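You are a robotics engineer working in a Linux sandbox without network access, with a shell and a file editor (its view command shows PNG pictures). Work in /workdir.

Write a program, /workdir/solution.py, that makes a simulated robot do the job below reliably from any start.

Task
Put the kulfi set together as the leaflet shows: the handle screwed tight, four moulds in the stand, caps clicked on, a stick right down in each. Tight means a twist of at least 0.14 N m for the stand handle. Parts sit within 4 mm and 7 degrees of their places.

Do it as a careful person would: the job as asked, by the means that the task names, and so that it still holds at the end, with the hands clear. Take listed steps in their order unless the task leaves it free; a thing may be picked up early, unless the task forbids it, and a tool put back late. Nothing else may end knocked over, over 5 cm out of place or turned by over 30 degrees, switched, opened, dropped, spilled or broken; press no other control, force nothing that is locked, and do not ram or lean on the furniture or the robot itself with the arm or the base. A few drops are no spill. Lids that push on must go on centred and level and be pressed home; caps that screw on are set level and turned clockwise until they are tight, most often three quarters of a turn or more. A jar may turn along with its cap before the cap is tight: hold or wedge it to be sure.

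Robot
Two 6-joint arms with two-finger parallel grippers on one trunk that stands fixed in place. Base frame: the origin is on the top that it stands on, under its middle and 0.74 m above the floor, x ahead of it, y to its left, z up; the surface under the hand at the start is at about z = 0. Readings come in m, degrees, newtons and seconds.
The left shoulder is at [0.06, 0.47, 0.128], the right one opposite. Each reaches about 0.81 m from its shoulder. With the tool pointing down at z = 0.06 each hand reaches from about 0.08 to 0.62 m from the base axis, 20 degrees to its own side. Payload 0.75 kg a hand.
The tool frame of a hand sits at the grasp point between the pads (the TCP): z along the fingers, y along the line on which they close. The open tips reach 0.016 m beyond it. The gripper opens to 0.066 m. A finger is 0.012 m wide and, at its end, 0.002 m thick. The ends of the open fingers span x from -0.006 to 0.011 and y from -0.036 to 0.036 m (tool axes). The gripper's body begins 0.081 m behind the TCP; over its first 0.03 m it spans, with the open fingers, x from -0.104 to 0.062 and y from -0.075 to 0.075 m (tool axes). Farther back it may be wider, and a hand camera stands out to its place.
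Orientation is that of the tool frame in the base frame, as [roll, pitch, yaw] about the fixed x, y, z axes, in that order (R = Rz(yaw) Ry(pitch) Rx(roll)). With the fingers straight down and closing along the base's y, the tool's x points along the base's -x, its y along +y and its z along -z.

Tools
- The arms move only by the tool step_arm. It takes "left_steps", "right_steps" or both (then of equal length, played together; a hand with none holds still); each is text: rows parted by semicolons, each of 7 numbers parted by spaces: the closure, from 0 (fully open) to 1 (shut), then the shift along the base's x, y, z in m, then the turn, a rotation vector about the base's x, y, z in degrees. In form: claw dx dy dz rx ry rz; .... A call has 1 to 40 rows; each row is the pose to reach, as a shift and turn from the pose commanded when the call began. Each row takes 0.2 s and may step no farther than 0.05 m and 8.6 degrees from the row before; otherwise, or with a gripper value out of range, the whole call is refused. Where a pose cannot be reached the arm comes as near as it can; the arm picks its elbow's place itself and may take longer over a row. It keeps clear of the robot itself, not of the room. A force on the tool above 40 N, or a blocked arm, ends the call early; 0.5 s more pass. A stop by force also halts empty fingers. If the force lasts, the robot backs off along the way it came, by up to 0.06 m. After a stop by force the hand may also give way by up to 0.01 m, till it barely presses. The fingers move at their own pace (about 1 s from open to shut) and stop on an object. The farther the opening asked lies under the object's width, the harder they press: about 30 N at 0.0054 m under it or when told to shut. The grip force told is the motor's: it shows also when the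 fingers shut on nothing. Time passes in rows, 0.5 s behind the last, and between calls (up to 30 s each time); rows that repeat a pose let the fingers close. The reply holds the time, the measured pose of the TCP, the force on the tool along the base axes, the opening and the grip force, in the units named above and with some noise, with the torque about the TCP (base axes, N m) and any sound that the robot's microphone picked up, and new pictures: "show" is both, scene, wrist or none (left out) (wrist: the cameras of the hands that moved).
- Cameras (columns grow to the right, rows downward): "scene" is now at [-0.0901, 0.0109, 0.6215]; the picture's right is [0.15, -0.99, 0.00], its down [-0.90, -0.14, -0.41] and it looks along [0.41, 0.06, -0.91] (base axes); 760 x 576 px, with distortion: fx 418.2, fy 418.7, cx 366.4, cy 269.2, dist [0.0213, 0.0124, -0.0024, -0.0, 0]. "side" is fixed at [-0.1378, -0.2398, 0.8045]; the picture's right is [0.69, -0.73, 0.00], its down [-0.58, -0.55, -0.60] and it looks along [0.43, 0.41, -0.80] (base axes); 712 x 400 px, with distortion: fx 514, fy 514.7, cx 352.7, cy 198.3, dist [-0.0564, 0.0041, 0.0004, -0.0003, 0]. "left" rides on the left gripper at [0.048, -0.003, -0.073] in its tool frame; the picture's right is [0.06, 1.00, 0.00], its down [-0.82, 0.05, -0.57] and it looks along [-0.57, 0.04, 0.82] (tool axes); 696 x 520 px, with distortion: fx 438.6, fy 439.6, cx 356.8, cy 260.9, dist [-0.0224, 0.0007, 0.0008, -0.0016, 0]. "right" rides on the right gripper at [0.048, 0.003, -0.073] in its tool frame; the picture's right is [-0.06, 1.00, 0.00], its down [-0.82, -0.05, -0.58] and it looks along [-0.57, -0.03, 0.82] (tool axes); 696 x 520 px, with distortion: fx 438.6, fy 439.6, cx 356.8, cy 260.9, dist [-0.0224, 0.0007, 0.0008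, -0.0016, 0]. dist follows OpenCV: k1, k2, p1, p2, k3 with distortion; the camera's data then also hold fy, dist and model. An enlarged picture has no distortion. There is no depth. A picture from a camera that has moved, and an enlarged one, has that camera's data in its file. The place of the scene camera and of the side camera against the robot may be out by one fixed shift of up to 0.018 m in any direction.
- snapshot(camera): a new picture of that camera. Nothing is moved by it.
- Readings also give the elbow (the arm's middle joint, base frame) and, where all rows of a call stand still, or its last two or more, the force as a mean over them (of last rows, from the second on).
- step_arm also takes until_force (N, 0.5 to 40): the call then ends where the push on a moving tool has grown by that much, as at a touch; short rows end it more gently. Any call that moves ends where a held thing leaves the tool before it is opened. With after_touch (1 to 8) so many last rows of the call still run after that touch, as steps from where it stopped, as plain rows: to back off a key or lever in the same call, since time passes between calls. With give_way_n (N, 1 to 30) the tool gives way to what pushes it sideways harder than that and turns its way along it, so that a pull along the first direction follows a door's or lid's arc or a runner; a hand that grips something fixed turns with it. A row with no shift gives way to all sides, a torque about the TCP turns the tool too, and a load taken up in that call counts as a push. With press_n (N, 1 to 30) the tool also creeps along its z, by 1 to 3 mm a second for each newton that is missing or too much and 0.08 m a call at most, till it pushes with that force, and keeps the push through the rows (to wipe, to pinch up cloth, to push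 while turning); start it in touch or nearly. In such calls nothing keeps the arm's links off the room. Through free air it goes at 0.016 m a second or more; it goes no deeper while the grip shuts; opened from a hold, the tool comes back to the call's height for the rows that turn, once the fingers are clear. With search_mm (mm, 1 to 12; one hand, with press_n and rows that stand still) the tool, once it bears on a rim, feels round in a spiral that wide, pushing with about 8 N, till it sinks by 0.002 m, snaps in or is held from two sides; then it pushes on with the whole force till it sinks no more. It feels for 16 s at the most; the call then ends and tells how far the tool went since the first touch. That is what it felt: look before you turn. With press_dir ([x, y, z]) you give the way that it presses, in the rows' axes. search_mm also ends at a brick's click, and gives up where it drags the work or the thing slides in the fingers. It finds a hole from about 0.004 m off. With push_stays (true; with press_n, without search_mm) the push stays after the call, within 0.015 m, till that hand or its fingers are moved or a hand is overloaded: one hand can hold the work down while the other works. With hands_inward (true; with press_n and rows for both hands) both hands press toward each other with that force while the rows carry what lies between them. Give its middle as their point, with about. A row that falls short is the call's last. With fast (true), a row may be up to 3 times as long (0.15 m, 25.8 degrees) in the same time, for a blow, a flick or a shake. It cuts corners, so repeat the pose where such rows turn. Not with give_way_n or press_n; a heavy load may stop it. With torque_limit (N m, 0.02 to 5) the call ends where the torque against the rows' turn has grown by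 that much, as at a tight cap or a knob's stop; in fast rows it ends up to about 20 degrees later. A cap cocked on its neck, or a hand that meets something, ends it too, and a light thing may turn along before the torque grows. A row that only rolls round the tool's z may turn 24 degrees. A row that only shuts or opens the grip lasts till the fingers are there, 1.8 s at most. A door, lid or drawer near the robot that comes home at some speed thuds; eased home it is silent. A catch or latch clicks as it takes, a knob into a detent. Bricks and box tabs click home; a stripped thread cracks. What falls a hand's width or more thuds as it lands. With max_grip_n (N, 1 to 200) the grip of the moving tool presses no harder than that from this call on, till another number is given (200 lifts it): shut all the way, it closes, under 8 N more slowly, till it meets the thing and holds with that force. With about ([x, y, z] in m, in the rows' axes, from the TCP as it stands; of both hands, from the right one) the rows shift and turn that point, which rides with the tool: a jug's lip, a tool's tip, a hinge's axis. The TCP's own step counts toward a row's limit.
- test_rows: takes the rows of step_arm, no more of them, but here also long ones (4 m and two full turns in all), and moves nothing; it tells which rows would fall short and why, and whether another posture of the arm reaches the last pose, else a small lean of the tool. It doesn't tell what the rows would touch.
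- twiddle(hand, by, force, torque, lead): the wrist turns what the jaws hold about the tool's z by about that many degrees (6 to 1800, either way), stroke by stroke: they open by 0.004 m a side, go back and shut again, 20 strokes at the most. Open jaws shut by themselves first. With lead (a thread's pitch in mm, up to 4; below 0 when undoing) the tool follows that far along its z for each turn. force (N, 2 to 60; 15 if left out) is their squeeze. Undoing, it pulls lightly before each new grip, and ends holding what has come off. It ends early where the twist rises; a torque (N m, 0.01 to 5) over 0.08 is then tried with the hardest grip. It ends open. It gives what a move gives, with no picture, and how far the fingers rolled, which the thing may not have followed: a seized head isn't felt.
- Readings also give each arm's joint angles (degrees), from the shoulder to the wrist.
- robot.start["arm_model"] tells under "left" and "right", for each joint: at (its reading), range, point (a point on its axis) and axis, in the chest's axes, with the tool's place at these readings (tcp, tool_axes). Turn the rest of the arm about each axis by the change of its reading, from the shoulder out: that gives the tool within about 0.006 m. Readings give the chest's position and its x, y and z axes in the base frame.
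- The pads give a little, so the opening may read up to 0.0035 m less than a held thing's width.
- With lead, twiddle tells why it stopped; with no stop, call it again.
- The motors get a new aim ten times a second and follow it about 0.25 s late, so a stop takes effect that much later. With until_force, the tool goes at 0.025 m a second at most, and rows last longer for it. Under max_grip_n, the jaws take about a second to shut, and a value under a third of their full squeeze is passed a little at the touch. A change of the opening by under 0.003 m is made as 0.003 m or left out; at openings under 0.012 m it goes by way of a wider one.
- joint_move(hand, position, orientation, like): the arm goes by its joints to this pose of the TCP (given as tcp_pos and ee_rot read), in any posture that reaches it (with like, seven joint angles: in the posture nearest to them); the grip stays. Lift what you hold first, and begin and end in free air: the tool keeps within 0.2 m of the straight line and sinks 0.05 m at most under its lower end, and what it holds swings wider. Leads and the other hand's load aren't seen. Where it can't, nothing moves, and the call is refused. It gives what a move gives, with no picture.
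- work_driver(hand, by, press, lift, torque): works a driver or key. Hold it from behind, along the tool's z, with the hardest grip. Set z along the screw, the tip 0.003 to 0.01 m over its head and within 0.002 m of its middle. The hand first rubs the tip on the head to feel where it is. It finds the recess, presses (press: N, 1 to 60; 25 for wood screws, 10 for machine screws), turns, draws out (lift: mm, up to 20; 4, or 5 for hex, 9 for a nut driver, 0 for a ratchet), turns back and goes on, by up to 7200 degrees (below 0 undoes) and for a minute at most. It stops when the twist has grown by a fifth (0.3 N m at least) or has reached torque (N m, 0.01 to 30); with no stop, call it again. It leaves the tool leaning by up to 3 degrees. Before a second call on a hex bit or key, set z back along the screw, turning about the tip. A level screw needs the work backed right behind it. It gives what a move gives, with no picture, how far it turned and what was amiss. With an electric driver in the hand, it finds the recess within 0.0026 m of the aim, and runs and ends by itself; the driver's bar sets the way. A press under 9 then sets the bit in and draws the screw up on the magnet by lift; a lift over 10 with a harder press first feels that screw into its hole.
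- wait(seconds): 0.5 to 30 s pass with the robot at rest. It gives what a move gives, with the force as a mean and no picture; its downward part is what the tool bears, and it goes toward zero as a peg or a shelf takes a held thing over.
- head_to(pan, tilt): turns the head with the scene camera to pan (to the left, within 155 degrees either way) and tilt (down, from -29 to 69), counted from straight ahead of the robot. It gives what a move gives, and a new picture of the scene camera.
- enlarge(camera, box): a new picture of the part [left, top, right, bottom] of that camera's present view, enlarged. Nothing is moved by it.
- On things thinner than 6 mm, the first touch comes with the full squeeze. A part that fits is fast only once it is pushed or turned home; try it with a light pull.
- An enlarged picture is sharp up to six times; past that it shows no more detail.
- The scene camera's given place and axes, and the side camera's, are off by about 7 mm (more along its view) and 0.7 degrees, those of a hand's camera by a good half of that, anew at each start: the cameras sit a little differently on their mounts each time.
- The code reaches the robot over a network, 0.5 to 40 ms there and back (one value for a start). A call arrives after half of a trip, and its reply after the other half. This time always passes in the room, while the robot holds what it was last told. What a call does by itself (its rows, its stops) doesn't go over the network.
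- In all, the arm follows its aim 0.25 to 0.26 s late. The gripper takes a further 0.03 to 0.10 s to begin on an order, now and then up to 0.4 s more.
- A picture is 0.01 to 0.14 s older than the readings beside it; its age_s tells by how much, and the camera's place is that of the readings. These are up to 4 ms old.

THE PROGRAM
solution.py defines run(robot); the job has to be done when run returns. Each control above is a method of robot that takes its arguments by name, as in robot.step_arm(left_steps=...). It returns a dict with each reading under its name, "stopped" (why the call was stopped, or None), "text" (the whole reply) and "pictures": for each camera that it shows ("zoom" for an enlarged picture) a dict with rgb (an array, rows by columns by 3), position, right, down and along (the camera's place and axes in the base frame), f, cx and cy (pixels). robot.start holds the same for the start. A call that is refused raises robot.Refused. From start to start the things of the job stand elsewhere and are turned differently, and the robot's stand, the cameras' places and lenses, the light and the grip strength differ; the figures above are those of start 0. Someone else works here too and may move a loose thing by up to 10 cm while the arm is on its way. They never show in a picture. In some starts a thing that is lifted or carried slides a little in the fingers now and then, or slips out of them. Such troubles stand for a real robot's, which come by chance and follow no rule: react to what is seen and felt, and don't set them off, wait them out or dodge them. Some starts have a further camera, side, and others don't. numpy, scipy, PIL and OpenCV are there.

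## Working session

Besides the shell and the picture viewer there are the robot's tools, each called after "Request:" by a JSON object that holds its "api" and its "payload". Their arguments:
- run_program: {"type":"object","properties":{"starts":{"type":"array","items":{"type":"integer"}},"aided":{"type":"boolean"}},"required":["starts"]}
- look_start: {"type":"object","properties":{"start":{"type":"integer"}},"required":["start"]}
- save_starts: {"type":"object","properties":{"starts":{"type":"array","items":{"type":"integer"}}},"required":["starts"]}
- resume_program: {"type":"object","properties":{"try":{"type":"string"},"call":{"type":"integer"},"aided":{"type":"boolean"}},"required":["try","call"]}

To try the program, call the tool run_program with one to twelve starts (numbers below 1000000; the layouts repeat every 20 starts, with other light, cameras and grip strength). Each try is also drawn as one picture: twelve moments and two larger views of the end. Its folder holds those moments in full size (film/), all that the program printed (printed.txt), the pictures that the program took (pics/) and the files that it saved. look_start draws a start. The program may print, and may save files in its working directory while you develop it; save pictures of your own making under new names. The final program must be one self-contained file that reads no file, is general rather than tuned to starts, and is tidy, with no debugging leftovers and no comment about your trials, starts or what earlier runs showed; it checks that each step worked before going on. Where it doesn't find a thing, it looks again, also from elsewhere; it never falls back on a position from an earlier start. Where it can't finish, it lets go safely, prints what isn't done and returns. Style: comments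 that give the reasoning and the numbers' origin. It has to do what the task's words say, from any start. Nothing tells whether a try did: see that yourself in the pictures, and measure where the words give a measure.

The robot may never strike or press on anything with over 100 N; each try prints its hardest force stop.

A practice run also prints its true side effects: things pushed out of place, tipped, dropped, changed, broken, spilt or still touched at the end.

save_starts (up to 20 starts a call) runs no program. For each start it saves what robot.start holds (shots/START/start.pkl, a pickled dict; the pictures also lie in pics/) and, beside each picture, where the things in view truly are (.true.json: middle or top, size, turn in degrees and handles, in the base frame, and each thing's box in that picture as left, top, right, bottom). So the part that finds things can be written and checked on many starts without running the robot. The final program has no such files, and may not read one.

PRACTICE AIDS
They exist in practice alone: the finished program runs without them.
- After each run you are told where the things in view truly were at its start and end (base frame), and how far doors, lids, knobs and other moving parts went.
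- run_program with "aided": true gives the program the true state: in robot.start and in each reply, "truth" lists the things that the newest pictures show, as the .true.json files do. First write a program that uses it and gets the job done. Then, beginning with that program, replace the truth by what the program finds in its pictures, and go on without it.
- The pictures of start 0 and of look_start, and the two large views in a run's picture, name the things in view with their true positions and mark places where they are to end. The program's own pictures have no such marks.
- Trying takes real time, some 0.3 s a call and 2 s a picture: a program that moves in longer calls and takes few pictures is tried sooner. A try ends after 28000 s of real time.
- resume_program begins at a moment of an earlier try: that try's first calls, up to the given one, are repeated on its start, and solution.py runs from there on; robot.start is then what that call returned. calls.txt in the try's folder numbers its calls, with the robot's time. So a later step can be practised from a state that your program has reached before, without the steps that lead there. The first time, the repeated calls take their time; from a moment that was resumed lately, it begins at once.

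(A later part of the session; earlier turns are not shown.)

View /workdir/m.png

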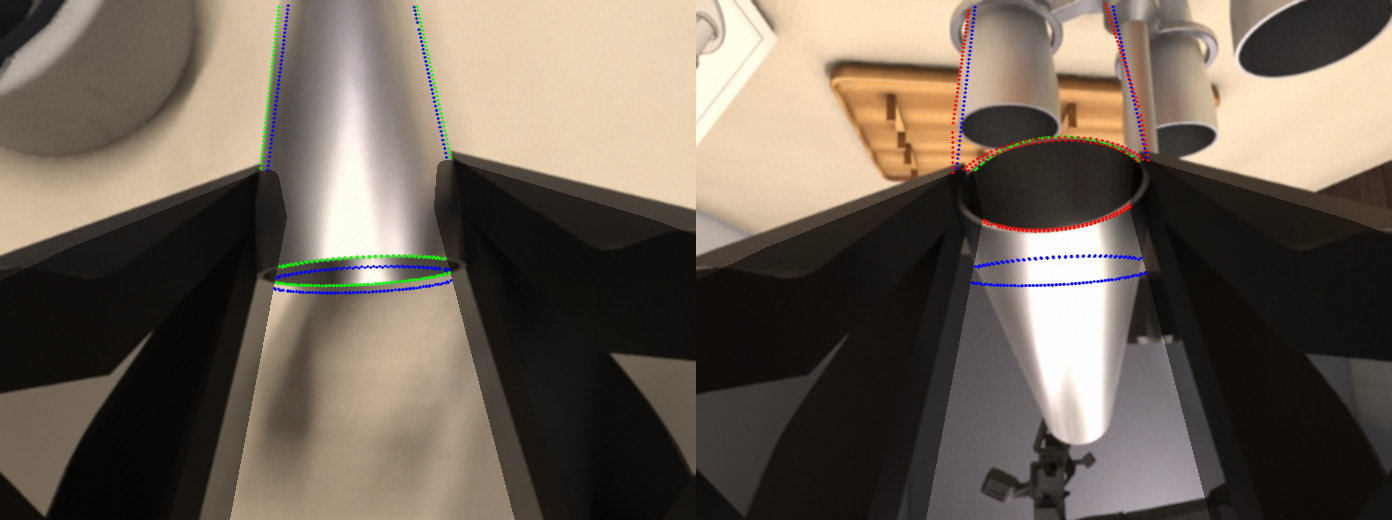

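```bash
cd /workdir; ls; cmp solution.py solution_043.py && echo same; wc -l src/*; cat src/p7*
```

```text
dev
m.png
m0.png
m1.png
mont.py
pics
runs
shots
solution.py
solution_024.py
solution_037.py
solution_042.py
solution_043.py
src
src_v1
src_v2
src_v3
src_v4
src_v5
src_v6
src_v7
src_v8
start0
same
   546 src/p1_base.py
   344 src/p2_arm.py
   217 src/p3_room.py
   149 src/p4_sense.py
   125 src/p5_find.py
   285 src/p6_cell.py
   254 src/p7_hands.py
   342 src/p8_job.py
  2262 total


# ---------------------------------------------------------------------------------------------
# Taking hold of parts and setting them down
# ---------------------------------------------------------------------------------------------

class Grip:
    """A hold across a part's axis at this height (mm), the fingers leaning by `tilt` from that axis.

    `pad` is the spot between the pads that is put on the axis. The hand looks before it grips, and
    withdraws afterwards, from `back` mm away.
    """

    def __init__(self, height, tilt, width, play=16, pad=(4.3, 0, 9), back=70):
        self.pad = np.array(pad) * MM
        self.in_hand = shift(self.pad) @ inv(pose(hand_axes(0, tilt * DEG), height * MM * Z))
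        self.width, self.opening = width * MM, min((width + play) * MM, OPEN)
        self.back = shift(-back * MM * Z)
        self.axial = tilt == 0
        self.by_tips = pad[2] > 12
        self.spoilt = False     # set on a hold that is no good for putting the part into its seat

    def tool(self, T, near):
        """The tool's pose for a part at T. The part is round: of all sides, the one nearest to `near`."""
        R = (inv(T) @ near @ self.in_hand)[:3, :3]
        return T @ spin(np.arctan2(R[1, 0] - R[0, 1], R[0, 0] + R[1, 1])) @ inv(self.in_hand)


# Straight down on the knob, on the wrist's own axis, so that rolling the hand turns the handle.
KNOB = Grip(111, 0, 27.4, pad=(0, 0, 0), back=35)
# Grips with steep tilts serve to right a part that has fallen over.
GRIPS = {'handle': [KNOB, Grip(111, 20, 27.4), Grip(111, 45, 27.4), Grip(80, 60, 10), Grip(70, 90, 10)],
         'mould': [Grip(72, 30, 39), Grip(72, 45, 39), Grip(62, 60, 37), Grip(62, 75, 37), Grip(50, 90, 34),
                   Grip(44, 135, 33)],
         'cap': [Grip(12.3, tilt, 47.6, play=13) for tilt in (20, 35, 50)]
         + [Grip(7, tilt, 47.6, play=13) for tilt in (-135, 142)],
         'stick': [Grip(120, tilt, 5) for tilt in (45, 60, 75)] + [Grip(90, 90, 5)]
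         + [Grip(height, tilt, 5, play=11, pad=(x, 0, z)) for height, tilt, x, z in (
             (118, 90, 4.3, 13), (118, 65, 2, 14), (90, 90, 4.3, 13), (67, 90, 4.3, 13))]}
# The fingertips' lower corners on a cap's top, one each side of its boss.
PRESSES = [Grip(14, tilt, 27, play=0, pad=(9.3, 0, 15), back=50) for tilt in (15, 30, 45)]
RING_GRIPS = [Grip(48, tilt, 44.6) for tilt in (20, 40)]
LIFT = 45 * MM                  # frees a stick from its hole, 32 mm deep, and a mould from its cradle


def way_up(T):
    """A part that leans a little may be stuck in something, and comes out along its axis."""
    return T[:3, 2] * np.sign(T[2, 2]) if 0.8 < abs(T[2, 2]) < 0.995 else Z


class Hands(Cell):
    def stance(self, arm, T, grip, lift=LIFT, spare=()):
        """The best side from which to hold a part at T, to lift or lower it: the cost and the tool's pose."""
        # The very fingertips are meant to touch down. They pick up what lies right on something,
        # where a stick's axis is 2.5 mm high even if it is seen lower.
        touch = 2.5 * MM * grip.by_tips
        if grip in GRIPS['stick'] and grip.by_tips and lift == LIFT:
            height = self.room.distance(place(T @ inv(grip.in_hand), [grip.pad]), spare)[0]
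            if height > 6 * MM:
                return np.inf, None
            touch += max(2.5 * MM - height, 0)
        # A part that lies is taken from above, or nearly so.
        spins = np.arange(0, 360, 10) if abs(T[2, 2]) > 0.6 else np.array([0, -10, 10, -20, 20, -40, 40])
        spins = spins * DEG + (0 if stands_up(T) else heading_of(-T[2, :3]) - heading_of(grip.in_hand[2, :3]))

        def cost(tool):
            lowest = lifted(tool, touch)
            rate = self.room.rate(arm, [tool @ grip.back, lowest, shift(lift * way_up(T)) @ tool], grip.opening, spare)
            if rate == np.inf or grip.width > 11 * MM:
                return rate
            if stands_up(T):
                return rate + self.poor_view(arm, T, tool, lift)
            # Beside something thin there is room for a tray's rim between the fingers.
            closing = (self.room.gaps(arm, arm.reach(lowest), opening, spare, now=False).min()
                       for opening in np.linspace(grip.width + 3 * MM, grip.opening, 2, endpoint=False))
            return rate if min(closing) > -0.5 * MM else np.inf

        tools = [T @ spin(angle) @ inv(grip.in_hand) for angle in spins]
        return min(((cost(tool), tool) for tool in tools), key=first)

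    def poor_view(self, arm, T, tool, lift):
        """The cost of other sticks in line with this one, and of hiding a lifted stick's tip from the head."""
        in_line = sum(abs(place(inv(tool), stick.centre())[1]) < 15 * MM for stick in self.room.all('stick')
                      if not stick.arm and 25 * MM < np.linalg.norm(stick.T[:3, 3] - T[:3, 3]) < 0.11)
        if lift == LIFT:
            return 1.5 * in_line
        centres, radii = arm.balls(arm.reach(lifted(tool, lift)), 0)
        tip, eye = lifted(T, lift)[:3, 3], self.head.whole.T[:3, 3]
        ray = tip + np.outer(np.arange(30, 330, 8) * MM, unit(eye - tip))
        # The handle hides a little of the stick, the hand all of it.
        free = np.array([self.room.distance(ray).min(), (cdist(ray, centres[0]) - radii).min()])
        return 0.5 * in_line + np.clip(1 - free / (12 * MM), 0, 1) @ (8, 20)

    def sight(self, arm, part, turns=(0,)):
        """A resting part's pose as this hand's camera sees it."""
        view, others = arm.look(), self.room.besides(part)
        # One picture can't tell how high a lying stick is: that stays as it was found from three sides.
        leeway = 0.15 if part.kind == 'stick' and not stands_up(part.T) else 1
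        trust = belief(6 * MM, leeway * 2 * MM, leeway * 2 * DEG, 8 * DEG, pivot=part.centre() - part.T[:3, 3])
        slid = search(view, part.shape, [part.T @ spin(turn * DEG) for turn in turns], 50, others)
        T, share, _ = max((fit([view], part.shape, T, trust, others=others, blurs=(8, 6, 4, 3, 2, 1.5, 1))
                           for T in [part.T] + slid[:2]), key=evidence)
        note('sight', part.kind, round(share, 2), gs(part.T, T))
        if share < 0.5:
            part.seat = None
            raise self.doubt(part, f'the {part.kind} is not where it was')
        return T

    def approach(self, arm, part, grip):
        """Brings the open fingers up to a grip, looking on the way; returns the tool's pose for it."""
        arm.jaws(grip.opening)
        for _ in range(3):
            cost, tool = self.stance(arm, part.T, grip, spare=[part])
            if cost == np.inf:
                break
            self.go(arm, arm.reach(tool @ grip.back))
            for back in (grip.back, shift(-22 * MM * Z)):
                if back is not grip.back:
                    arm.way_out = tool @ grip.back
                    arm.glide(tool @ back)
                was = part.centre()
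                part.T = self.sight(arm, part)
                tool = grip.tool(part.T, tool)
                if np.linalg.norm(part.centre() - was) > 8 * MM:
                    self.withdraw(arm)
                    break
            else:
                arm.glide(tool @ shift(-10 * MM * Z), 0.03)
                arm.settle(tool @ shift(-10 * MM * Z), grip.pad)
                return tool
        raise self.doubt(part, f'the {arm.side} hand cannot get at the {part.kind}')

    def withdraw(self, arm):
        way_out, arm.way_out = arm.way_out, None
        if way_out is not None:
            arm.glide(way_out)

    def close_in(self, arm, tool, grip, part):
        """Goes the last bit to a grip and shuts the fingers on it."""
        if grip.by_tips:
            # Something this thin is only caught if the fingertips bear on what it lies on as they shut.
            arm.touch_down(lifted(tool, 4 * MM))
        else:
            arm.glide(tool, 0.02)
            arm.settle(tool, grip.pad, 1.5 * MM)
        if np.linalg.norm(place(tool, grip.pad) - place(arm.tool(), grip.pad)) > (8 if grip.by_tips else 6) * MM:
            raise self.doubt(part, f'the fingers are blocked on their way to the {part.kind}')
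        arm.jaws(0)
        note('gripped', part.kind, arm.opening(), gs(tool, arm.tool()))
        # The pads give, so the opening may read up to 3.5 mm less than the width.
        if not max(grip.width - 5 * MM, 1.2 * MM) < arm.opening() < grip.width + 3 * MM:
            closed_to = arm.opening()
            arm.jaws(grip.opening)
            raise self.doubt(part, f'the fingers closed to {closed_to / MM:.0f} mm on the {part.kind}')

    def take(self, arm, part, grip):
        self.close_in(arm, self.approach(arm, part, grip), grip, part)
        arm.held, part.arm, part.grip, part.seat = part, arm, copy.copy(grip), None
        # The pads have drawn the part, or the hand, onto their middle plane.
        T = inv(arm.tool()) @ part.T
        on_axis = T[:3, 3] + (grip.pad - T[:3, 3]) @ T[:3, 2] * T[:3, 2]
        part.grip.in_hand = (shift(on_axis * (1, 0, 1)) @ pose(swing(T[:3, 2], T[:3, 2] * (1, 0, 1)))
                             @ shift(-on_axis) @ T)
        gripped = arm.tool()
        for height in (LIFT, 75 * MM, 105 * MM):    # out of the stand it is a longer way
            arm.way_out = shift(height * way_up(part.T)) @ gripped
            self.withdraw(arm)
            if self.room.distance(place(arm.tool() @ part.grip.in_hand, part.shape.skin)).min() > 2 * MM:
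                break
        self.inspect(arm)
        if part.grip.spoilt:
            arm.glide(gripped, 0.03)
            self.let_go(arm)
            raise Trouble(f'the {part.kind} cannot be made out in the fingers')

    def holds(self, arm):
        return arm.held is not None and arm.opening() > 0.25 * arm.held.grip.width

    def inspect(self, arm):
        """Measures how the part lies in the hand, for it may have slid."""
        part, tool = arm.held, arm.tool()
        if not self.holds(arm):
            raise Trouble(f'the {part.kind} has slipped from the fingers')
        view, expected, pad = arm.look(), tool @ part.grip.in_hand, place(tool, part.grip.pad)
        # Between flat pads a part can only slide in their plane and turn about their normal.
        trust = belief(3 * MM, 0.7 * MM, 1 * DEG, 5 * DEG, tool[:3, [2, 0, 1]], pad - expected[:3, 3])
        fits = [fit([view], part.shape, expected, trust, blurs=(*wide, 3, 2, 1.5))[:2] for wide in ((), (12, 8, 6, 4))]
        # If it is not plainly there, it is sought near by, and then as far off as the pads can hold it.
        for enough, drops, turns in ((0.68, (-14, -7, 0, 7), (-14, 0, 14)),
                                     (0.58, range(-28, 15, 7), range(-70, 71, 14))):
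            if max(fits, key=second)[1] < enough:
                slid = [shift(drop * MM * expected[:3, 2]) @ expected for drop in drops]
                slid = [turned_about(pad, turn * DEG * tool[:3, 1]) @ T for T in slid for turn in turns]
                tried = [fit([view], part.shape, T, trust, blurs=(8, 6, 4, 3, 2, 1.5)) for T in slid]
                fits += [(T, share - 0.05) for T, share, _ in tried]
        T, share = max(fits, key=second)
        note('in hand', part.kind, round(share, 2), gs(part.grip.in_hand, inv(tool) @ T), arm.opening())
        part.grip.spoilt |= share < 0.45
        part.T = expected if share < 0.45 else T
        part.grip.in_hand = inv(tool) @ part.T

    def carry(self, arm, goal, hover):
        """Takes the held part to this height above its goal."""
        cost, tool = self.stance(arm, goal, arm.held.grip, hover)
        if cost == np.inf:
            raise Trouble(f'the {arm.held.kind} lies badly in the fingers')
        self.go(arm, arm.reach(lifted(tool, hover)))

    def lower(self, arm, goal, entry, axis=Z):
        """Lowers the held part from `entry` above its goal till it bears; False if it is stopped short.

        The arm is soft, so a stage of 16 mm can't press with more than about 10 N.
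        """
        grip = arm.held.grip
        tool, foot = grip.tool(goal, arm.tool()), grip.in_hand[:3, 3]
        arm.glide(shift(entry * axis) @ tool, 0.03)
        arm.settle(shift(entry * axis) @ tool, foot)
        for height in np.linspace(entry, 3 * MM, int(entry / (16 * MM)) + 2)[1:]:
            arm.glide(shift(height * axis) @ tool, 0.02)
            note('down', round(height / MM), gs(shift(height * axis) @ tool, arm.tool()))
            if place(arm.tool(), foot)[2] - goal[2, 3] > height + 8 * MM:
                return False
        arm.press(8, shift(3 * MM * axis) @ tool)
        arm.relax()
        note('landed', gs(tool, arm.tool()))
        return place(arm.tool(), foot)[2] - goal[2, 3] < 6.7 * MM

    def let_go(self, arm):
        part, grip = arm.held, arm.held.grip
        part.T = arm.tool() @ grip.in_hand
        arm.held = part.arm = part.grip = None
        arm.way_out = arm.tool() @ grip.back
        arm.jaws(grip.opening)
        self.withdraw(arm)

    def set_down(self, arm, goal):
        """Puts the held part on the bare table, to be taken up by another grip or the other hand."""
        part = arm.held
        self.carry(arm, goal, LIFT)
        arm.way_out = arm.tool()
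        self.inspect(arm)
        self.lower(arm, goal, 14 * MM)
        self.let_go(arm)
        part.T = self.sight(arm, part)

    def put_aside(self, arm):
        """Frees a hand whatever its hold: if the fingers are in the way, it lets go just above the table."""
        rests = self.room.rests(arm.held.kind)
        for height in np.arange(0, 33, 8) * MM:
            cost, goal = min(((self.stance(arm, lifted(T, height), arm.held.grip)[0], lifted(T, height))
                              for T in rests), key=first)
            if cost < np.inf:
                return self.set_down(arm, goal)
        raise Trouble(f'there is nowhere to put the {arm.held.kind} down')
```

```bash
cd /workdir; cat src/p8*; cat dev/inh.py
```

```text
# ---------------------------------------------------------------------------------------------
# The job
# ---------------------------------------------------------------------------------------------

# Heights above its seat (mm): at which a part's foot is 4 to 6 mm short of the stud, ring, rim or
# hole that it has to meet, and at which it hovers for a look before that.
ENTRY = {'handle': 13, 'mould': 56, 'cap': 15, 'stick': 101}
HOVER = {'handle': 30, 'mould': 65, 'cap': 38, 'stick': 109}
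RELAY = 6       # what setting a part down on the way costs, on the scale of Room.rate


class Job(Hands):
    def work(self):
        """Works until a fresh look shows everything in place, or setbacks come with no progress between."""
        setbacks, least_left = 0, np.inf
        while setbacks < 10:
            try:
                self.take_stock()
                if not self.left_to_do():
                    return
                kind = next(iter(self.left_to_do()))
                for _ in range(24):
                    self.next_step(kind)
                    if kind not in self.left_to_do():
                        break
            except Trouble as trouble:
                print(f'Looking again: {trouble}.')
                note('TROUBLE', trouble); tell_truth(self)
            left = sum(self.left_to_do().values())
            setbacks, least_left = 0 if left < least_left else setbacks + 1, min(left, least_left)
        self.give_up()

    def left_to_do(self):
        left = {kind: len(seats) - sum(part.seat is not None and (part.fast or kind in ('mould', 'stick'))
                                       for part in self.room.all(kind)) for kind, seats in SEATS.items()}
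        return {kind: count for kind, count in left.items() if count}

    def clear_hands(self):
        """Takes both hands out of the work; a part that is still held comes along."""
        for arm in self.arms:
            if arm.held:
                arm.jaws(0)     # if the part is gone, the fingers now shut
            if arm.held and not self.holds(arm):
                self.room.parts.remove(arm.held)
                arm.held = None
            if arm.way_out is not None and not arm.held and arm.closure == 1:
                arm.jaws(arm.opening() + 14 * MM)
            self.withdraw(arm)
        for arm in self.arms:
            try:
                self.park(arm)
            except Trouble:
                # Nothing overhangs the work, so a hand that seems to be caught in it can go up next time.
                if arm.tool()[2, 3] < 0.25:
                    arm.way_out = lifted(arm.tool(), LIFT)
                raise

    def take_stock(self):
        if self.head is None:
            self.begin()
        self.clear_hands()
        self.survey()
        if not self.calibrated:
            self.calibrate()
            self.survey()
        compare(self); checkpoint(self, f"{STATE['n']}")

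    def give_up(self):
        try:
            for arm in self.arms:
                if self.holds(arm):
                    self.put_aside(arm)
            self.clear_hands()
        except Trouble as trouble:
            print(f'Stopping here: {trouble}.')
        left = [f'{count} x {kind}' for kind, count in self.left_to_do().items()]
        print('Not done:', ', '.join(left) or 'the last check')

    def next_step(self, kind):
        room = self.room
        held = next((arm.held for arm in self.arms if arm.held), None)
        stray = next((part for part in room.parts if part.stray), None)
        loose = next((part for part in room.all(kind) if part.seat is not None and not part.fast), None)
        if held:
            self.bring(held.kind)
        elif stray:
            self.examine(stray)
        elif kind == 'handle' and not any(self.reaches_knob(arm, room.stand.T) for arm in self.arms):
            self.drag_stand()
        elif kind == 'handle' and loose:
            self.screw(loose)
        elif kind == 'cap' and loose:
            self.click(loose)
        elif all(part.seat is not None for part in room.all(kind)):
            self.look_around(kind)
        else:
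            self.bring(kind)
        checkpoint(self, f"{STATE['n']}")

    # -- planning

    def plan(self, kind):
        """The cheapest way to get one more part of this kind into a seat, if need be by way of the table.

        Returns the cost and the first move: part, its pose, arm and grip, then a seat or a pose on the table.
        """
        room = self.room
        parts = [part for part in room.all(kind) if part.seat is None]
        held = [part for part in parts if part.arm]
        # What lies askew on the stand is in the way of the rest.
        on_stand = [part for part in parts if np.hypot(*(part.centre() - room.stand.centre())[:2]) < 76 * MM]
        parts = held or on_stand or parts
        holds = list(itertools.product(self.arms, GRIPS[kind])) + [(part.arm, part.grip) for part in held]

        def costs(T, holds, lift=LIFT, spare=()):
            return {(arm, grip): self.stance(arm, T, grip, lift, spare)[0] for arm, grip in holds}

        onward = dict.fromkeys(holds, (np.inf, None))

        def offer(costs, extra, goal):
            for hold, cost in costs.items():
                onward[hold] = min(onward[hold], (cost + extra, goal), key=first)

        fit_to_seat = [(arm, grip) for arm, grip in holds if (grip.axial or kind != 'handle') and not grip.spoilt]
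        gone_by_then = parts if len(parts) == 1 else ()
        for seat in room.free_seats(kind):
            offer(costs(room.seat_pose(kind, seat), fit_to_seat, HOVER[kind] * MM, gone_by_then), 0, seat)
        if held:
            starts = [(part, part.T, {(part.arm, part.grip): 0}) for part in held]
        else:
            poses = [(part, part.T) for part in parts]
            if kind == 'stick':     # which is the same at both ends
                poses += [(part, part.T @ lying(135, -90)) for part in parts if not stands_up(part.T)]
            starts = [(part, T, costs(T, holds, spare=[part])) for part, T in poses]
            for part, _, options in starts:     # what has failed is put off, and then tried in other ways
                for hold in options:
                    options[hold] += room.random.uniform(0, 4, sum(map(part.is_like, self.doubts))).sum()

        def best():
            return min(((cost + onward[hold][0], part, T, *hold, onward[hold][1])
                        for part, T, options in starts for hold, cost in options.items()), key=first)

        if best()[0] > 2 * RELAY:
            for T, options in 2 * [(T, costs(T, holds)) for T in room.rests(kind)]:
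                offer(options, RELAY + min(cost + onward[hold][0] for hold, cost in options.items()), T)
        return best()

    def bring(self, kind):
        cost, part, T, arm, grip, goal = self.plan(kind)
        note('PLAN', kind, round(cost, 1), ps(T), arm.side, round(np.degrees(np.arccos(-grip.in_hand[2, 2]))), goal if isinstance(goal, int) else goal is not None and ps(goal))
        if cost == np.inf and part.arm:
            return self.put_aside(part.arm)
        if cost == np.inf:
            raise Trouble(f'no hand can bring a {kind} to the stand')
        if not arm.held:
            part.T = T
            self.take(arm, part, grip)
        if isinstance(goal, int):
            self.put_in(arm, goal)
        else:
            self.set_down(arm, goal)

    # -- the steps

    def put_in(self, arm, seat):
        part, room = arm.held, self.room
        hover = HOVER[part.kind] * MM
        self.carry(arm, room.seat_pose(part.kind, seat), hover)
        above, snaps = arm.tool(), self.link.snaps
        for misses in range(4):
            arm.way_out = above
            self.inspect(arm)
            if part.grip.spoilt:
                raise Trouble(f'the {part.kind} cannot be made out in the fingers')
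            goal = self.aim(arm, seat)
            # After a miss, the same aim would miss again.
            aside = shift(room.random.normal(size=3) * (1, 1, 0) * min(misses, 1.5) * MM)
            if self.lower(arm, aside @ goal, ENTRY[part.kind] * MM, goal[:3, 2]):
                break
            self.withdraw(arm)
        else:
            part.grip.spoilt = True
            raise Trouble(f'the {part.kind} does not go in')
        # Now and then a cap snaps home as it is set down, and then it needs no other check.
        if part.kind == 'cap' and self.link.snaps == snaps:
            # With one side caught on the mould's rim it sinks nearly as far, but tips in the fingers.
            self.inspect(arm)
            note('cap tilt', round(angle_between(part.T[:3, 2], goal[:3, 2]) / DEG, 1))
            if angle_between(part.T[:3, 2], goal[:3, 2]) > 7 * DEG:
                raise Trouble('the cap has caught on the rim')
        self.let_go(arm)
        part.fast = part.kind == 'cap' and self.link.snaps > snaps
        if not part.fast:
            part.T = self.sight(arm, part)
            note('placed', gs(goal, part.T))
            if not part.sits_on(goal):
                raise Trouble(f'the {part.kind} sits askew')
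        part.seat, part.T = seat, room.seat_pose(part.kind, seat)

    def aim(self, arm, seat):
        """Where the held part has to go. Part and target are taken from one camera, whose errors so cancel."""
        part, room = arm.held, self.room
        if part.kind == 'handle':
            T = self.sight(arm, room.stand)
            room.move_stand(on_table(T))
            return shift(place(T, 63 * MM * Z) - 9 * MM * Z)
        if part.kind == 'cap':
            return self.sight(arm, room.on_seat('mould', seat)) @ shift(78 * MM * Z)
        if part.kind == 'mould':
            self.watch_stand()
            return room.seat_pose('mould', seat)
        # The hand's camera does not see a stick's tip, but the head does.
        cap, tool = room.on_seat('cap', seat), arm.tool()
        view = self.head_view(place(cap.T, 40 * MM * Z), 45 * MM)
        blurs = (14, 10, 7, 5, 3, 2, 1.5)
        trust = belief(4 * MM, 0.1 * MM, 1 * DEG, 1 * DEG)
        T, share, count = fit([view], CAP, cap.T, trust, others=room.besides(cap), blurs=blurs)
        note('cap by head', round(share, 2), gs(cap.T, T))
        if count and share < 0.5:       # with the hand in front of the cap, the last look has to do
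            raise Trouble('the stand is not where it was')
        hole, foot = place(T, 15 * MM * Z), room.seat_pose('stick', seat)[:3, 3]
        pad = place(tool, part.grip.pad) - part.T[:3, 3]
        trust = belief(2 * MM, 2 * MM, 0.5 * DEG, 3 * DEG, tool[:3, [2, 0, 1]], pad) + belief(1, 1.5 * MM, 1, 1)
        turned = [turned_about(part.T[:3, 3] + pad, a * DEG * tool[:3, 1]) @ part.T for a in (0, -3, 3, -6, 6)]
        T, share, _ = max((fit([view], STICK, T, trust, part.T, room.besides(part), blurs) for T in turned), key=second)
        note('stick by head', round(share, 2), gs(part.T, T))
        if share > 0.5:
            part.T, part.grip.in_hand = T, inv(tool) @ T
        return pose(swing(Z, hole - foot), foot)

    def best_hold(self, part, grips):
        cost, arm, grip = min(((self.stance(arm, part.T, grip, spare=[part])[0], arm, grip)
                               for arm in self.arms for grip in grips), key=first)
        if cost == np.inf:
            raise Trouble(f'no hand can get at the {part.kind}')
        return arm, grip

    def click(self, cap):
        """Presses a cap home with the fingertips, harder step by step, until it is heard to snap."""
        arm, grip = self.best_hold(cap, PRESSES)
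        snaps = self.link.snaps
        tool = self.approach(arm, cap, grip)
        arm.glide(lifted(tool, 4 * MM), 0.02)
        arm.settle(lifted(tool, 4 * MM), grip.pad)
        for force in range(12, 37, 4):
            reply = arm.press(force, tool)
            note('press', force, gs(tool, arm.tool()), reply['stopped'], extra(reply), reply[arm.side + '_contact_force'])
            if self.link.snaps > snaps or reply['stopped'] or tool[2, 3] - arm.tool()[2, 3] > 9 * MM:
                break
        arm.relax()
        self.withdraw(arm)
        if self.link.snaps > snaps:
            cap.fast, cap.T = True, self.room.seat_pose('cap', cap.seat)
        else:
            self.pull(cap)

    def pull(self, cap):
        """Lifts a cap that was not heard to snap. If its mould comes along, it is fast and goes back."""
        room, seat = self.room, cap.seat
        mould, home = room.on_seat('mould', seat), room.seat_pose('cap', seat)
        arm, grip = self.best_hold(cap, GRIPS['cap'])
        self.take(arm, cap, grip)
        view, others = arm.look(), room.besides(mould)
        stays, comes = (recognise(view, MOULD, T, others, 2 * MM).share for T in (mould.T, cap.T @ inv(home) @ mould.T))
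        note('pull', round(stays, 2), round(comes, 2))
        if comes > stays:
            self.lower(arm, home, LIFT - 5 * MM)
            self.let_go(arm)
            cap.seat, cap.fast, cap.T = seat, True, home

    def reaches_knob(self, arm, stand):
        """Whether the hand can come straight down on the handle, with some reach to spare."""
        towards = heading_of(stand[:3, 3] - arm.shoulder)
        return arm.solve(pose(hand_axes(towards, 0), stand[:3, 3] + 0.225 * Z)) is not None

    def screw(self, handle):
        """Turns the handle by strokes of 300 degrees, some five in all, until the twist rises."""
        room = self.room
        arm = min(self.arms, key=lambda arm: self.stance(arm, handle.T, KNOB, 0, [handle])[0])
        arm.glide(self.approach(arm, handle, KNOB), 0.02)
        for stroke in range(12):
            arm.roll(-160 * DEG)
            idle = arm.roll(-148 * DEG)     # the wrist's own friction
            stand = self.sight(arm, room.stand, range(0, 90, 6))
            room.move_stand(on_table(stand))
            self.close_in(arm, KNOB.tool(shift(stand[:3, 3] + 56 * MM * Z), arm.tool()), KNOB, handle)
            # Bearing down keeps the stand from turning along; much harder, the fingers slide down the knob.
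            force, twists = np.clip(2 * stroke - 2, 8, 14), []
            for angle in range(-125, 151, 25):
                twists.append(arm.roll(angle * DEG, force) - idle)
                # 0.14 N m is asked for; the reading is good to some hundredths.
                handle.fast = len(twists) > 1 and min(twists[-2:]) > 0.2
                if handle.fast:
                    break
            note('stroke', stroke, idle, np.round(twists, 2), ps(stand))
            arm.relax()
            arm.jaws(KNOB.opening)
            if handle.fast:
                room.move_stand(on_table(self.sight(arm, room.stand, range(0, 90, 6))))
                handle.T = room.seat_pose('handle', 0)
                arm.way_out = arm.tool() @ KNOB.back
                return self.withdraw(arm)
        raise Trouble('the handle does not get tight')

    def drag_stand(self):
        """Slides the stand by one of its rings, by as little as brings its stud under a hand."""
        room, stand = self.room, self.room.stand
        offsets = sorted(itertools.product(range(-120, 121, 15), range(-120, 121, 15), [0]), key=np.linalg.norm)
        for offset in np.array(offsets) * MM:
            way = np.concatenate([place(stand.T, STAND.skin) + t * offset for t in (0.25, 0.5, 0.75, 1)])
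            if (any(self.reaches_knob(arm, shift(offset - 8 * MM * unit(offset)) @ stand.T) for arm in self.arms)
                    and room.distance(way, [stand, *room.seated()], table=False).min() > 4 * MM):
                break
        else:
            raise Trouble('there is no free place for the stand within reach')
        rings = [stand.T @ shift([x * MM, y * MM, 0]) for x, y in RINGS]
        cost, tool, arm, grip = min(((*self.stance(arm, T, grip, 0), arm, grip) for arm in self.arms
                                     for grip in RING_GRIPS for T in rings), key=first)
        if cost == np.inf:
            raise Trouble('no hand can get at the stand')
        arm.jaws(grip.opening)
        self.go(arm, arm.reach(tool @ grip.back))
        self.watch_stand()
        arm.way_out = tool @ grip.back
        self.close_in(arm, tool, grip, stand)
        start = arm.tool()
        arm.way_out = None
        try:
            arm.glide(shift(offset) @ start, 0.03)
        finally:
            room.move_stand(on_table(arm.tool() @ inv(start) @ stand.T))
            arm.way_out = arm.tool() @ grip.back
        arm.relax()
        arm.jaws(grip.opening)
        self.withdraw(arm)
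        self.watch_stand()


def run(robot):
    Job(robot).work()
import sys,os,glob,json; os.chdir('/tmp'); sys.path.insert(0,'/workdir/dev')
from harness import *
import harness
from PIL import Image
STATE['overlay']=False
job=restore('/workdir/dev/ck402.pkl'); room=job.room
for a in job.arms: a.errors*=0
def pic(p):
    d=json.load(open(p[:-4]+'.json')); d['rgb']=np.array(Image.open(p).convert('RGB')); return d
def hand_view(p,opening):
    arm=job.arms[p.endswith('right.png')]; view=View(pic(p)); tool=view.T@inv(arm.mount())
    for finger in finger_corners(opening): view.masked|=view.silhouette(place(tool,finger*MM),6)
    return view,tool
def trust_of(tool,T,grip): return belief(3*MM,2*MM,1*DEG,5*DEG,tool[:3,[2,0,1]],place(tool,grip.pad)-T[:3,3])
```

```bash
cd /workdir; ls runs/043_start442 runs/043_start442/film; cat runs/043_start442/printed.txt; sed -n 395,430p runs/043_start442/calls.txt | cut -c1-260; cat src/p6*
```

```text
runs/043_start442:
calls.txt
film
film.png
pics
printed.txt
solution.py

runs/043_start442/film:
00_0s.png
01_42s.png
02_95s.png
03_152s.png
04_218s.png
05_302s.png
06_490s.png
07_691s.png
08_875s.png
09_1036s.png
10_1290s.png
11_1470s.png
Looking again: the mould is not where it was.
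Looking again: what looked like a mould is none.
Looking again: what looked like a mould is none.
Looking again: what looked like a mould is none.
Looking again: the mould is not where it was.
Looking again: a mould is nowhere to be seen.
Looking again: what looked like a mould is none.
Looking again: what looked like a mould is none.
Looking again: what looked like a mould is none.
Looking again: what looked like a mould is none.
Looking again: what looked like a mould is none.
Not done: 1 x mould, 4 x cap, 4 x stick
395 627.2 s enlarge
396 640.6 s step_arm
397 641.9 s step_arm
398 642.9 s wait
399 643.0 s snapshot
400 652.7 s step_arm
401 653.5 s joint_move
402 661.5 s step_arm
403 662.8 s step_arm
404 663.8 s wait
405 663.8 s snapshot
406 672.5 s step_arm
407 673.7 s step_arm
408 674.7 s wait
409 674.7 s snapshot
410 679.5 s step_arm
411 680.7 s step_arm
412 681.7 s wait
413 681.7 s snapshot
414 690.8 s step_arm
415 691.6 s joint_move
416 697.5 s step_arm
417 698.7 s step_arm
418 699.7 s wait
419 699.7 s snapshot
420 709.2 s step_arm
421 710.0 s joint_move
422 715.1 s step_arm
423 716.3 s step_arm
424 717.3 s wait
425 717.3 s snapshot
426 723.4 s step_arm
427 724.5 s step_arm
428 725.5 s wait
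429 725.6 s snapshot
430 737.4 s step_arm


# ---------------------------------------------------------------------------------------------
# The work cell: getting about, and knowing what is where
# ---------------------------------------------------------------------------------------------

COUNTS = {'leaflet': 1, 'cap tray': 1, 'mould tray': 1, 'stand': 1, 'handle': 1, 'mould': 4, 'cap': 4, 'stick': 4}
# The share of a thing's edges that a picture has to show: midway between true and chance fits.
SURE = {'leaflet': 0.5, 'cap tray': 0.5, 'mould tray': 0.5, 'stand': 0.58, 'handle': 0.6, 'mould': 0.62,
        'cap': 0.58, 'stick': 0.55}


def levelled(view, shape, T, others=()):
    """The pose of a thing that stands flat on the table, from a looser fit."""
    middle = place(T, shape.middle)
    T = on_table(shift(view.on_level(view.pixels(middle), shape.middle[2]) - middle) @ T)
    return fit([view], shape, T, belief(10 * MM, 0.01 * MM, 0.01 * DEG, 5 * DEG), others=others, blurs=(3, 2, 1.5)).T


class Cell:
    def __init__(self, robot):
        self.link = Link(robot)
        self.arms = Arm(self.link, 'left'), Arm(self.link, 'right')
        self.room = Room(self.arms)
        self.head, self.gazes = None, itertools.cycle(GAZES)
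        self.calibrated = False
        self.overview = None    # the head's latest picture of the whole table
        self.earlier = None     # the last such picture in which all things were accounted for
        self.homes = []         # the things as they were in it
        self.ghosts = []        # things that a picture seemed to show, and a closer one did not
        self.doubts = []        # things that a hand did not find as they seemed

    def go(self, arm, q, margin=WIDE):
        """Only one arm is out at a time."""
        self.park(self.room.other(arm))
        arm.travel(self.room.route(arm, q, margin))

    def park(self, arm):
        if np.abs(arm.rest_posture() - arm.joints()).max() > 8 * DEG:
            arm.travel(self.room.route(arm, arm.rest_posture(), 2 * WIDE))
            arm.anchor()

    def begin(self):
        """Nothing has been seen yet, so each arm draws in and up before it swings aside."""
        for arm in self.arms:
            arm.travel([arm.rest_posture(heading_of(arm.tool()[:3, 3] - arm.shoulder)), arm.rest_posture()])
            arm.anchor()
        self.head = Head(self.link, *next(self.gazes))

    def head_view(self, point=None, radius=None):
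        view = self.head.panorama() if point is None else self.head.close_up(point, radius)
        for arm in self.arms:
            arm.mask(view)
        return view

    # -- finding things

    def survey(self):
        """Looks over the table afresh: first where things were or belong, then everywhere."""
        room = self.room
        self.overview = None    # frees its memory first
        view = self.overview = self.head_view()
        if self.earlier is not None:
            # Ten grey levels are well above the grain, which the blur has taken down further.
            view.changed = np.abs(cv2.blur(view.rgb - self.earlier, (3, 3))).max(axis=2) > 10
        loose = [part for part in room.parts if not part.arm and part.seat is None]
        known, room.parts = room.parts, room.besides(*loose)
        moved = [part for part in loose if not any(map(part.is_like, self.homes))]
        for kind in COUNTS:
            if kind == 'stand':
                self.find_stand(view)
            else:
                self.seek(view, kind, [part.T for part in moved if part.kind == kind])
            if kind not in SEATS and not room.all(kind):
                room.parts = known      # to keep clear of, until a better look
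                if not self.calibrated:
                    self.head = Head(self.link, *next(self.gazes))
                raise Trouble(f'the {kind} is not to be seen')
        if (self.calibrated and len(room.parts) == sum(COUNTS.values())
                and not any(part.stray or part.arm for part in room.parts)):
            self.earlier, self.homes = cv2.convertScaleAbs(view.rgb), [copy.copy(part) for part in room.parts]

    def candidates(self, view, kind, shape, hints):
        """Where the picture shows this kind of thing, the likeliest first; `hints` are lists of guesses."""
        others = [] if kind == 'stand' else self.room.parts

        def ranked(fits, least):
            """The farthest stick shows a dozen edge points beyond chance; much less tells nothing."""
            note('ranked', kind, *[f'{share:.2f}/{n} {ps(T)}' for T, share, n in sorted(fits, key=evidence, reverse=True)[:6]])
            return [found.T for found in sorted(fits, key=evidence, reverse=True)
                    if found.share > least and evidence(found) > 8]

        hinted = [confirm(view, shape, guesses, others) for guesses in hints]
        yield from ranked(hinted, SURE[kind] + 0.08)
        # A poorer fit has to hold its own against the rest of the picture, though with a head start.
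        fits = [Fit(T, share + 0.08, count) for T, share, count in hinted if share > SURE[kind]]
        fits += [confirm(view, shape, guesses, others) for guesses in self.room.askew(kind)]
        yield from ranked(fits + self.search_all_over(view, kind, shape, others), SURE[kind])

    def search_all_over(self, view, kind, shape, others):
        ground = self.room.ground()
        if kind not in COLOURS:
            coarse = ground[(np.round(ground[:, :2] / GRID) % 6 == 0).all(axis=1)]
            return find(view, shape, [shift(spot) @ T for spot in coarse for T in LIES[kind]], 4 * GRID, others, 1)
        by_change = kind in SEATS and view.changed is not None
        unexplained = view.changed.copy() if by_change else np.ones_like(view.masked)
        for part in others:
            if part.kind in COLOURS and COLOURS[part.kind][0] in COLOURS[kind]:
                # A stick has the trays' colour: on their floors it shows only as a change.
                for body in part.shape.boxes[1:] if by_change and 'tray' in part.kind else [part.shape.skin]:
                    unexplained &= ~view.silhouette(place(part.T, body), 4)
        cues = colour_cues(view, ground)
        cue = unexplained & np.any([cues[colour] for colour in COLOURS[kind]], axis=0)
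        missing, rests = max(1, COUNTS[kind] - len(self.room.all(kind))), LIES[kind]
        if kind in SEATS and self.homes:
            view, rests = view.focused(unexplained), rests + LEANS[kind]
        guesses = list(places_by_colour(view, shape, rests, ground, cue, missing + 2))
        # What is mostly hidden has so few edges that they may all be found by chance.
        return [found for found in find(view, shape, guesses, 2 * GRID, others, missing)
                if view.shows(place(found.T, shape.skin), others).mean() > 0.35]

    def find_stand(self, view):
        room, shape = self.room, self.room.assembly()
        hints = [[room.stand.T @ T for T in LIES['stand']]] if room.stand else []
        T = next(self.candidates(view, 'stand', shape, hints), None)
        if T is None:
            return
        room.stand = room.stand or Part('stand', T)
        # A quarter turn changes its looks by little: that has to be worth more than a stick's edges.
        unturned = max((T @ spin(a * DEG) for a in (0, 90, 180, 270)), key=lambda U: U[:3, 0] @ room.stand.T[:3, 0])
        if evidence(recognise(view, shape, unturned)) > evidence(recognise(view, shape, T)) - 20:
            T = unturned
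        room.move_stand(levelled(view, shape, T))
        room.parts.append(room.stand)
        red = colour_cues(view, room.ground())['red']

        def capped(seat):
            """A cocked cap counts too. Even behind the knob, a fifth of a cap's place shows red."""
            points = place(room.seat_pose('cap', seat), CAP.skin)
            return room.on_seat('cap', seat) or view.at(red, points[view.shows(points, ())]).sum() > len(points) / 10

        # What is loose on the stand and in plain view has to be there still.
        for part in room.seated():
            if not part.fast and not (part.kind == 'mould' and capped(part.seat)):
                T, share, _ = recognise(view, part.shape, part.T, room.besides(part), 2 * MM)
                note('seated', part.kind, part.seat, round(share, 2), gs(part.T, T))
                if 0 < share < SURE[part.kind] - 0.1:
                    room.parts.remove(part)

    def seek(self, view, kind, last_seen=()):
        """Adds the things of this kind that the picture shows, until none is missing."""
        room, shape = self.room, SHAPES[kind]
        if len(room.all(kind)) == COUNTS[kind]:
            return
        usual = room.holders(kind) + [room.seat_pose(kind, seat) for seat in room.free_seats(kind)]
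        usual += [home.T for home in self.homes if home.kind == kind and home.seat is None]
        for T in self.candidates(view, kind, shape, [[T] for T in [*usual, *last_seen]]):
            part = Part(kind, levelled(view, shape, T) if 'tray' in kind else T)
            if any(np.linalg.norm(part.centre() - other.centre()) < 25 * MM for other in room.all(kind)):
                continue
            if kind in SEATS and (self.homes or room.holders(kind)):
                if any(map(part.is_like, self.ghosts)) or not self.is_borne_out(part):
                    note('rejected', kind, ps(T))
                    continue
                if any(map(part.is_like, self.doubts)) or not any(part.is_like(Part(kind, U)) for U in usual):
                    part.stray = view
            part.seat = None if part.stray else room.seat_of(part)
            note('seek', kind, ps(T), part.seat, 'stray' if part.stray else '')
            room.parts.append(part)
            if len(room.all(kind)) == COUNTS[kind]:
                return

    def is_borne_out(self, part):
        """A part is where it was before, or else the head's picture has changed wherever it would show.

        That tells it from the trays' rims and from the drawings on the leaflet.
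        """
        view, shape = self.overview, part.shape
        if view.changed is None or any(map(part.is_like, self.homes)):
            return True
        points = place(part.T, shape.middle + 0.7 * (shape.skin - shape.middle))
        shown = view.shows(points, self.room.parts)
        return shown.mean() < 0.3 or view.at(view.changed, points[shown]).mean() > 0.4

    def look_at(self, points, others=(), views=()):
        """A hand's picture from where most of these points show, and from another side than these views."""
        middle = points.mean(axis=0)

        def merit(stance):
            arm, q = stance
            eye = (arm.tool(q) @ arm.mount())[:3, 3]
            apart = min([angle_between(eye - middle, view.T[:3, 3] - middle) for view in views] + [50 * DEG])
            return apart * (0.1 + in_sight(eye, points, others).mean())

        for arm in sorted(self.arms, key=lambda arm: np.linalg.norm(middle - arm.shoulder)):
            postures = viewpoints(self.room, arm, middle, 0.22)
            if len(postures):
                self.go(*max(((arm, q) for q in postures), key=merit), 2 * WIDE)
                arm.jaws(OPEN)
                return arm.look()
        raise Trouble(f'no hand can look at {middle.round(2)}')

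    def look_around(self, kind):
        """Searches the table with the hands' cameras, first round the stand, which hides the most."""
        room, spots = self.room, self.room.ground()
        squares = np.array(list(itertools.product((0.14, 0.31, 0.48), (-0.4, -0.2, 0, 0.2, 0.4), [0])))
        for square in sorted(squares, key=lambda square: np.linalg.norm(square - room.stand.centre() - 0.06 * X)):
            near = spots[np.abs(spots - square).max(axis=1) < 0.1] + 5 * MM * Z
            if len(near) > 50:
                self.seek(self.look_at(near[::5], room.parts, [self.overview]), kind)
            if any(part.seat is None for part in room.all(kind)):
                return
        self.earlier, self.ghosts = None, []    # it may have been ruled out wrongly
        raise Trouble(f'a {kind} is nowhere to be seen')

    def examine(self, part):
        """A stray may lean on something in any way, so it is fitted freely to pictures from three sides."""
        others, views = self.room.besides(part), [part.stray]
        for _ in range(2):
            views.append(self.look_at(place(part.T, part.shape.skin), others, views))
        T, share, _ = triangulate(views, part.shape, part.T, others, lambda T: self.room.could_rest(part, T))
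        note('examined', part.kind, round(share, 2), ps(part.T), ps(T), place(T, part.shape.middle))
        tell_truth(self)
        if share < 0.68 or not self.room.could_rest(part, T) or any(
                Part(part.kind, T).is_like(other) for other in others if not other.stray):
            self.ghosts.append(Part(part.kind, part.T))
            raise Trouble(f'what looked like a {part.kind} is none')
        part.T, part.stray = T, None
        part.seat = self.room.seat_of(part)

    def doubt(self, part, reason):
        """The trouble to raise when a part is not as it seemed. If it seems so again, it is examined."""
        self.doubts.append(Part(part.kind, part.T))
        return Trouble(reason)

    def watch_stand(self):
        """Follows small shifts of the stand with the head; returns how far it has moved."""
        room, shape = self.room, self.room.assembly()
        view = self.head_view(place(room.stand.T, shape.middle), 0.11)
        if view.shows(place(room.stand.T, STAND.skin), ()).mean() < 0.1:
            return 0    # with an arm right in front of it, the last look has to do
        held = [part for part in room.parts if part.arm]
        T, share, _ = recognise(view, shape, room.stand.T, held)
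        T = levelled(view, shape, T, held)
        moved = np.linalg.norm(gap(room.stand.T, T)[:3])
        note('watch stand', round(share, 2), gs(room.stand.T, T))
        if share < SURE['stand'] or moved > 8 * MM:
            raise Trouble('the stand is not where it was')
        room.move_stand(T)
        return moved

    # -- calibration

    def calibrate(self):
        room, stand = self.room, self.room.stand
        self.watch_stand()
        as_seen = stand.T
        sightings, fingertips = {arm: [] for arm in self.arms}, {}
        try:
            for arm in self.arms:
                views = []
                for q in most_telling(arm, viewpoints(room, arm, stand.centre(), 0.17), 7):
                    self.go(arm, q, 2.5 * WIDE)
                    views.append(arm.look())
                    T = stand_seen(views[-1], stand.T)
                    if T is not None:
                        sightings[arm].append((arm.joints(), inv(views[-1].T) @ T))
                        solve_errors(self.arms, stand, sightings, fingertips)
                if len(sightings[arm]) < 5:
                    raise Trouble(f'the {arm.side} hand does not see the stand')
                fingertips[arm] = fingertips_seen(arm, views)
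            self.park(arm)
            misfits = solve_errors(self.arms, stand, sightings, fingertips)
            note('calibration', misfits.round(1), fingertips.values(), stand.T[:3, 3], [(arm.errors / ERROR_SIZES).round(1) for arm in self.arms])
            found, stand.T = stand.T, as_seen
            if self.watch_stand() > 1.5 * MM or np.median(misfits) > 4:
                raise Trouble('the stand has moved while the arms were being calibrated on it')
            stand.T = found
            self.head.calibrate(stand)
        except Trouble:
            for arm in self.arms:
                arm.errors = np.zeros(len(ERROR_SIZES))
            raise
        self.calibrated = True
        room.parts = [stand]    # all else was placed by a camera that has now been moved
```

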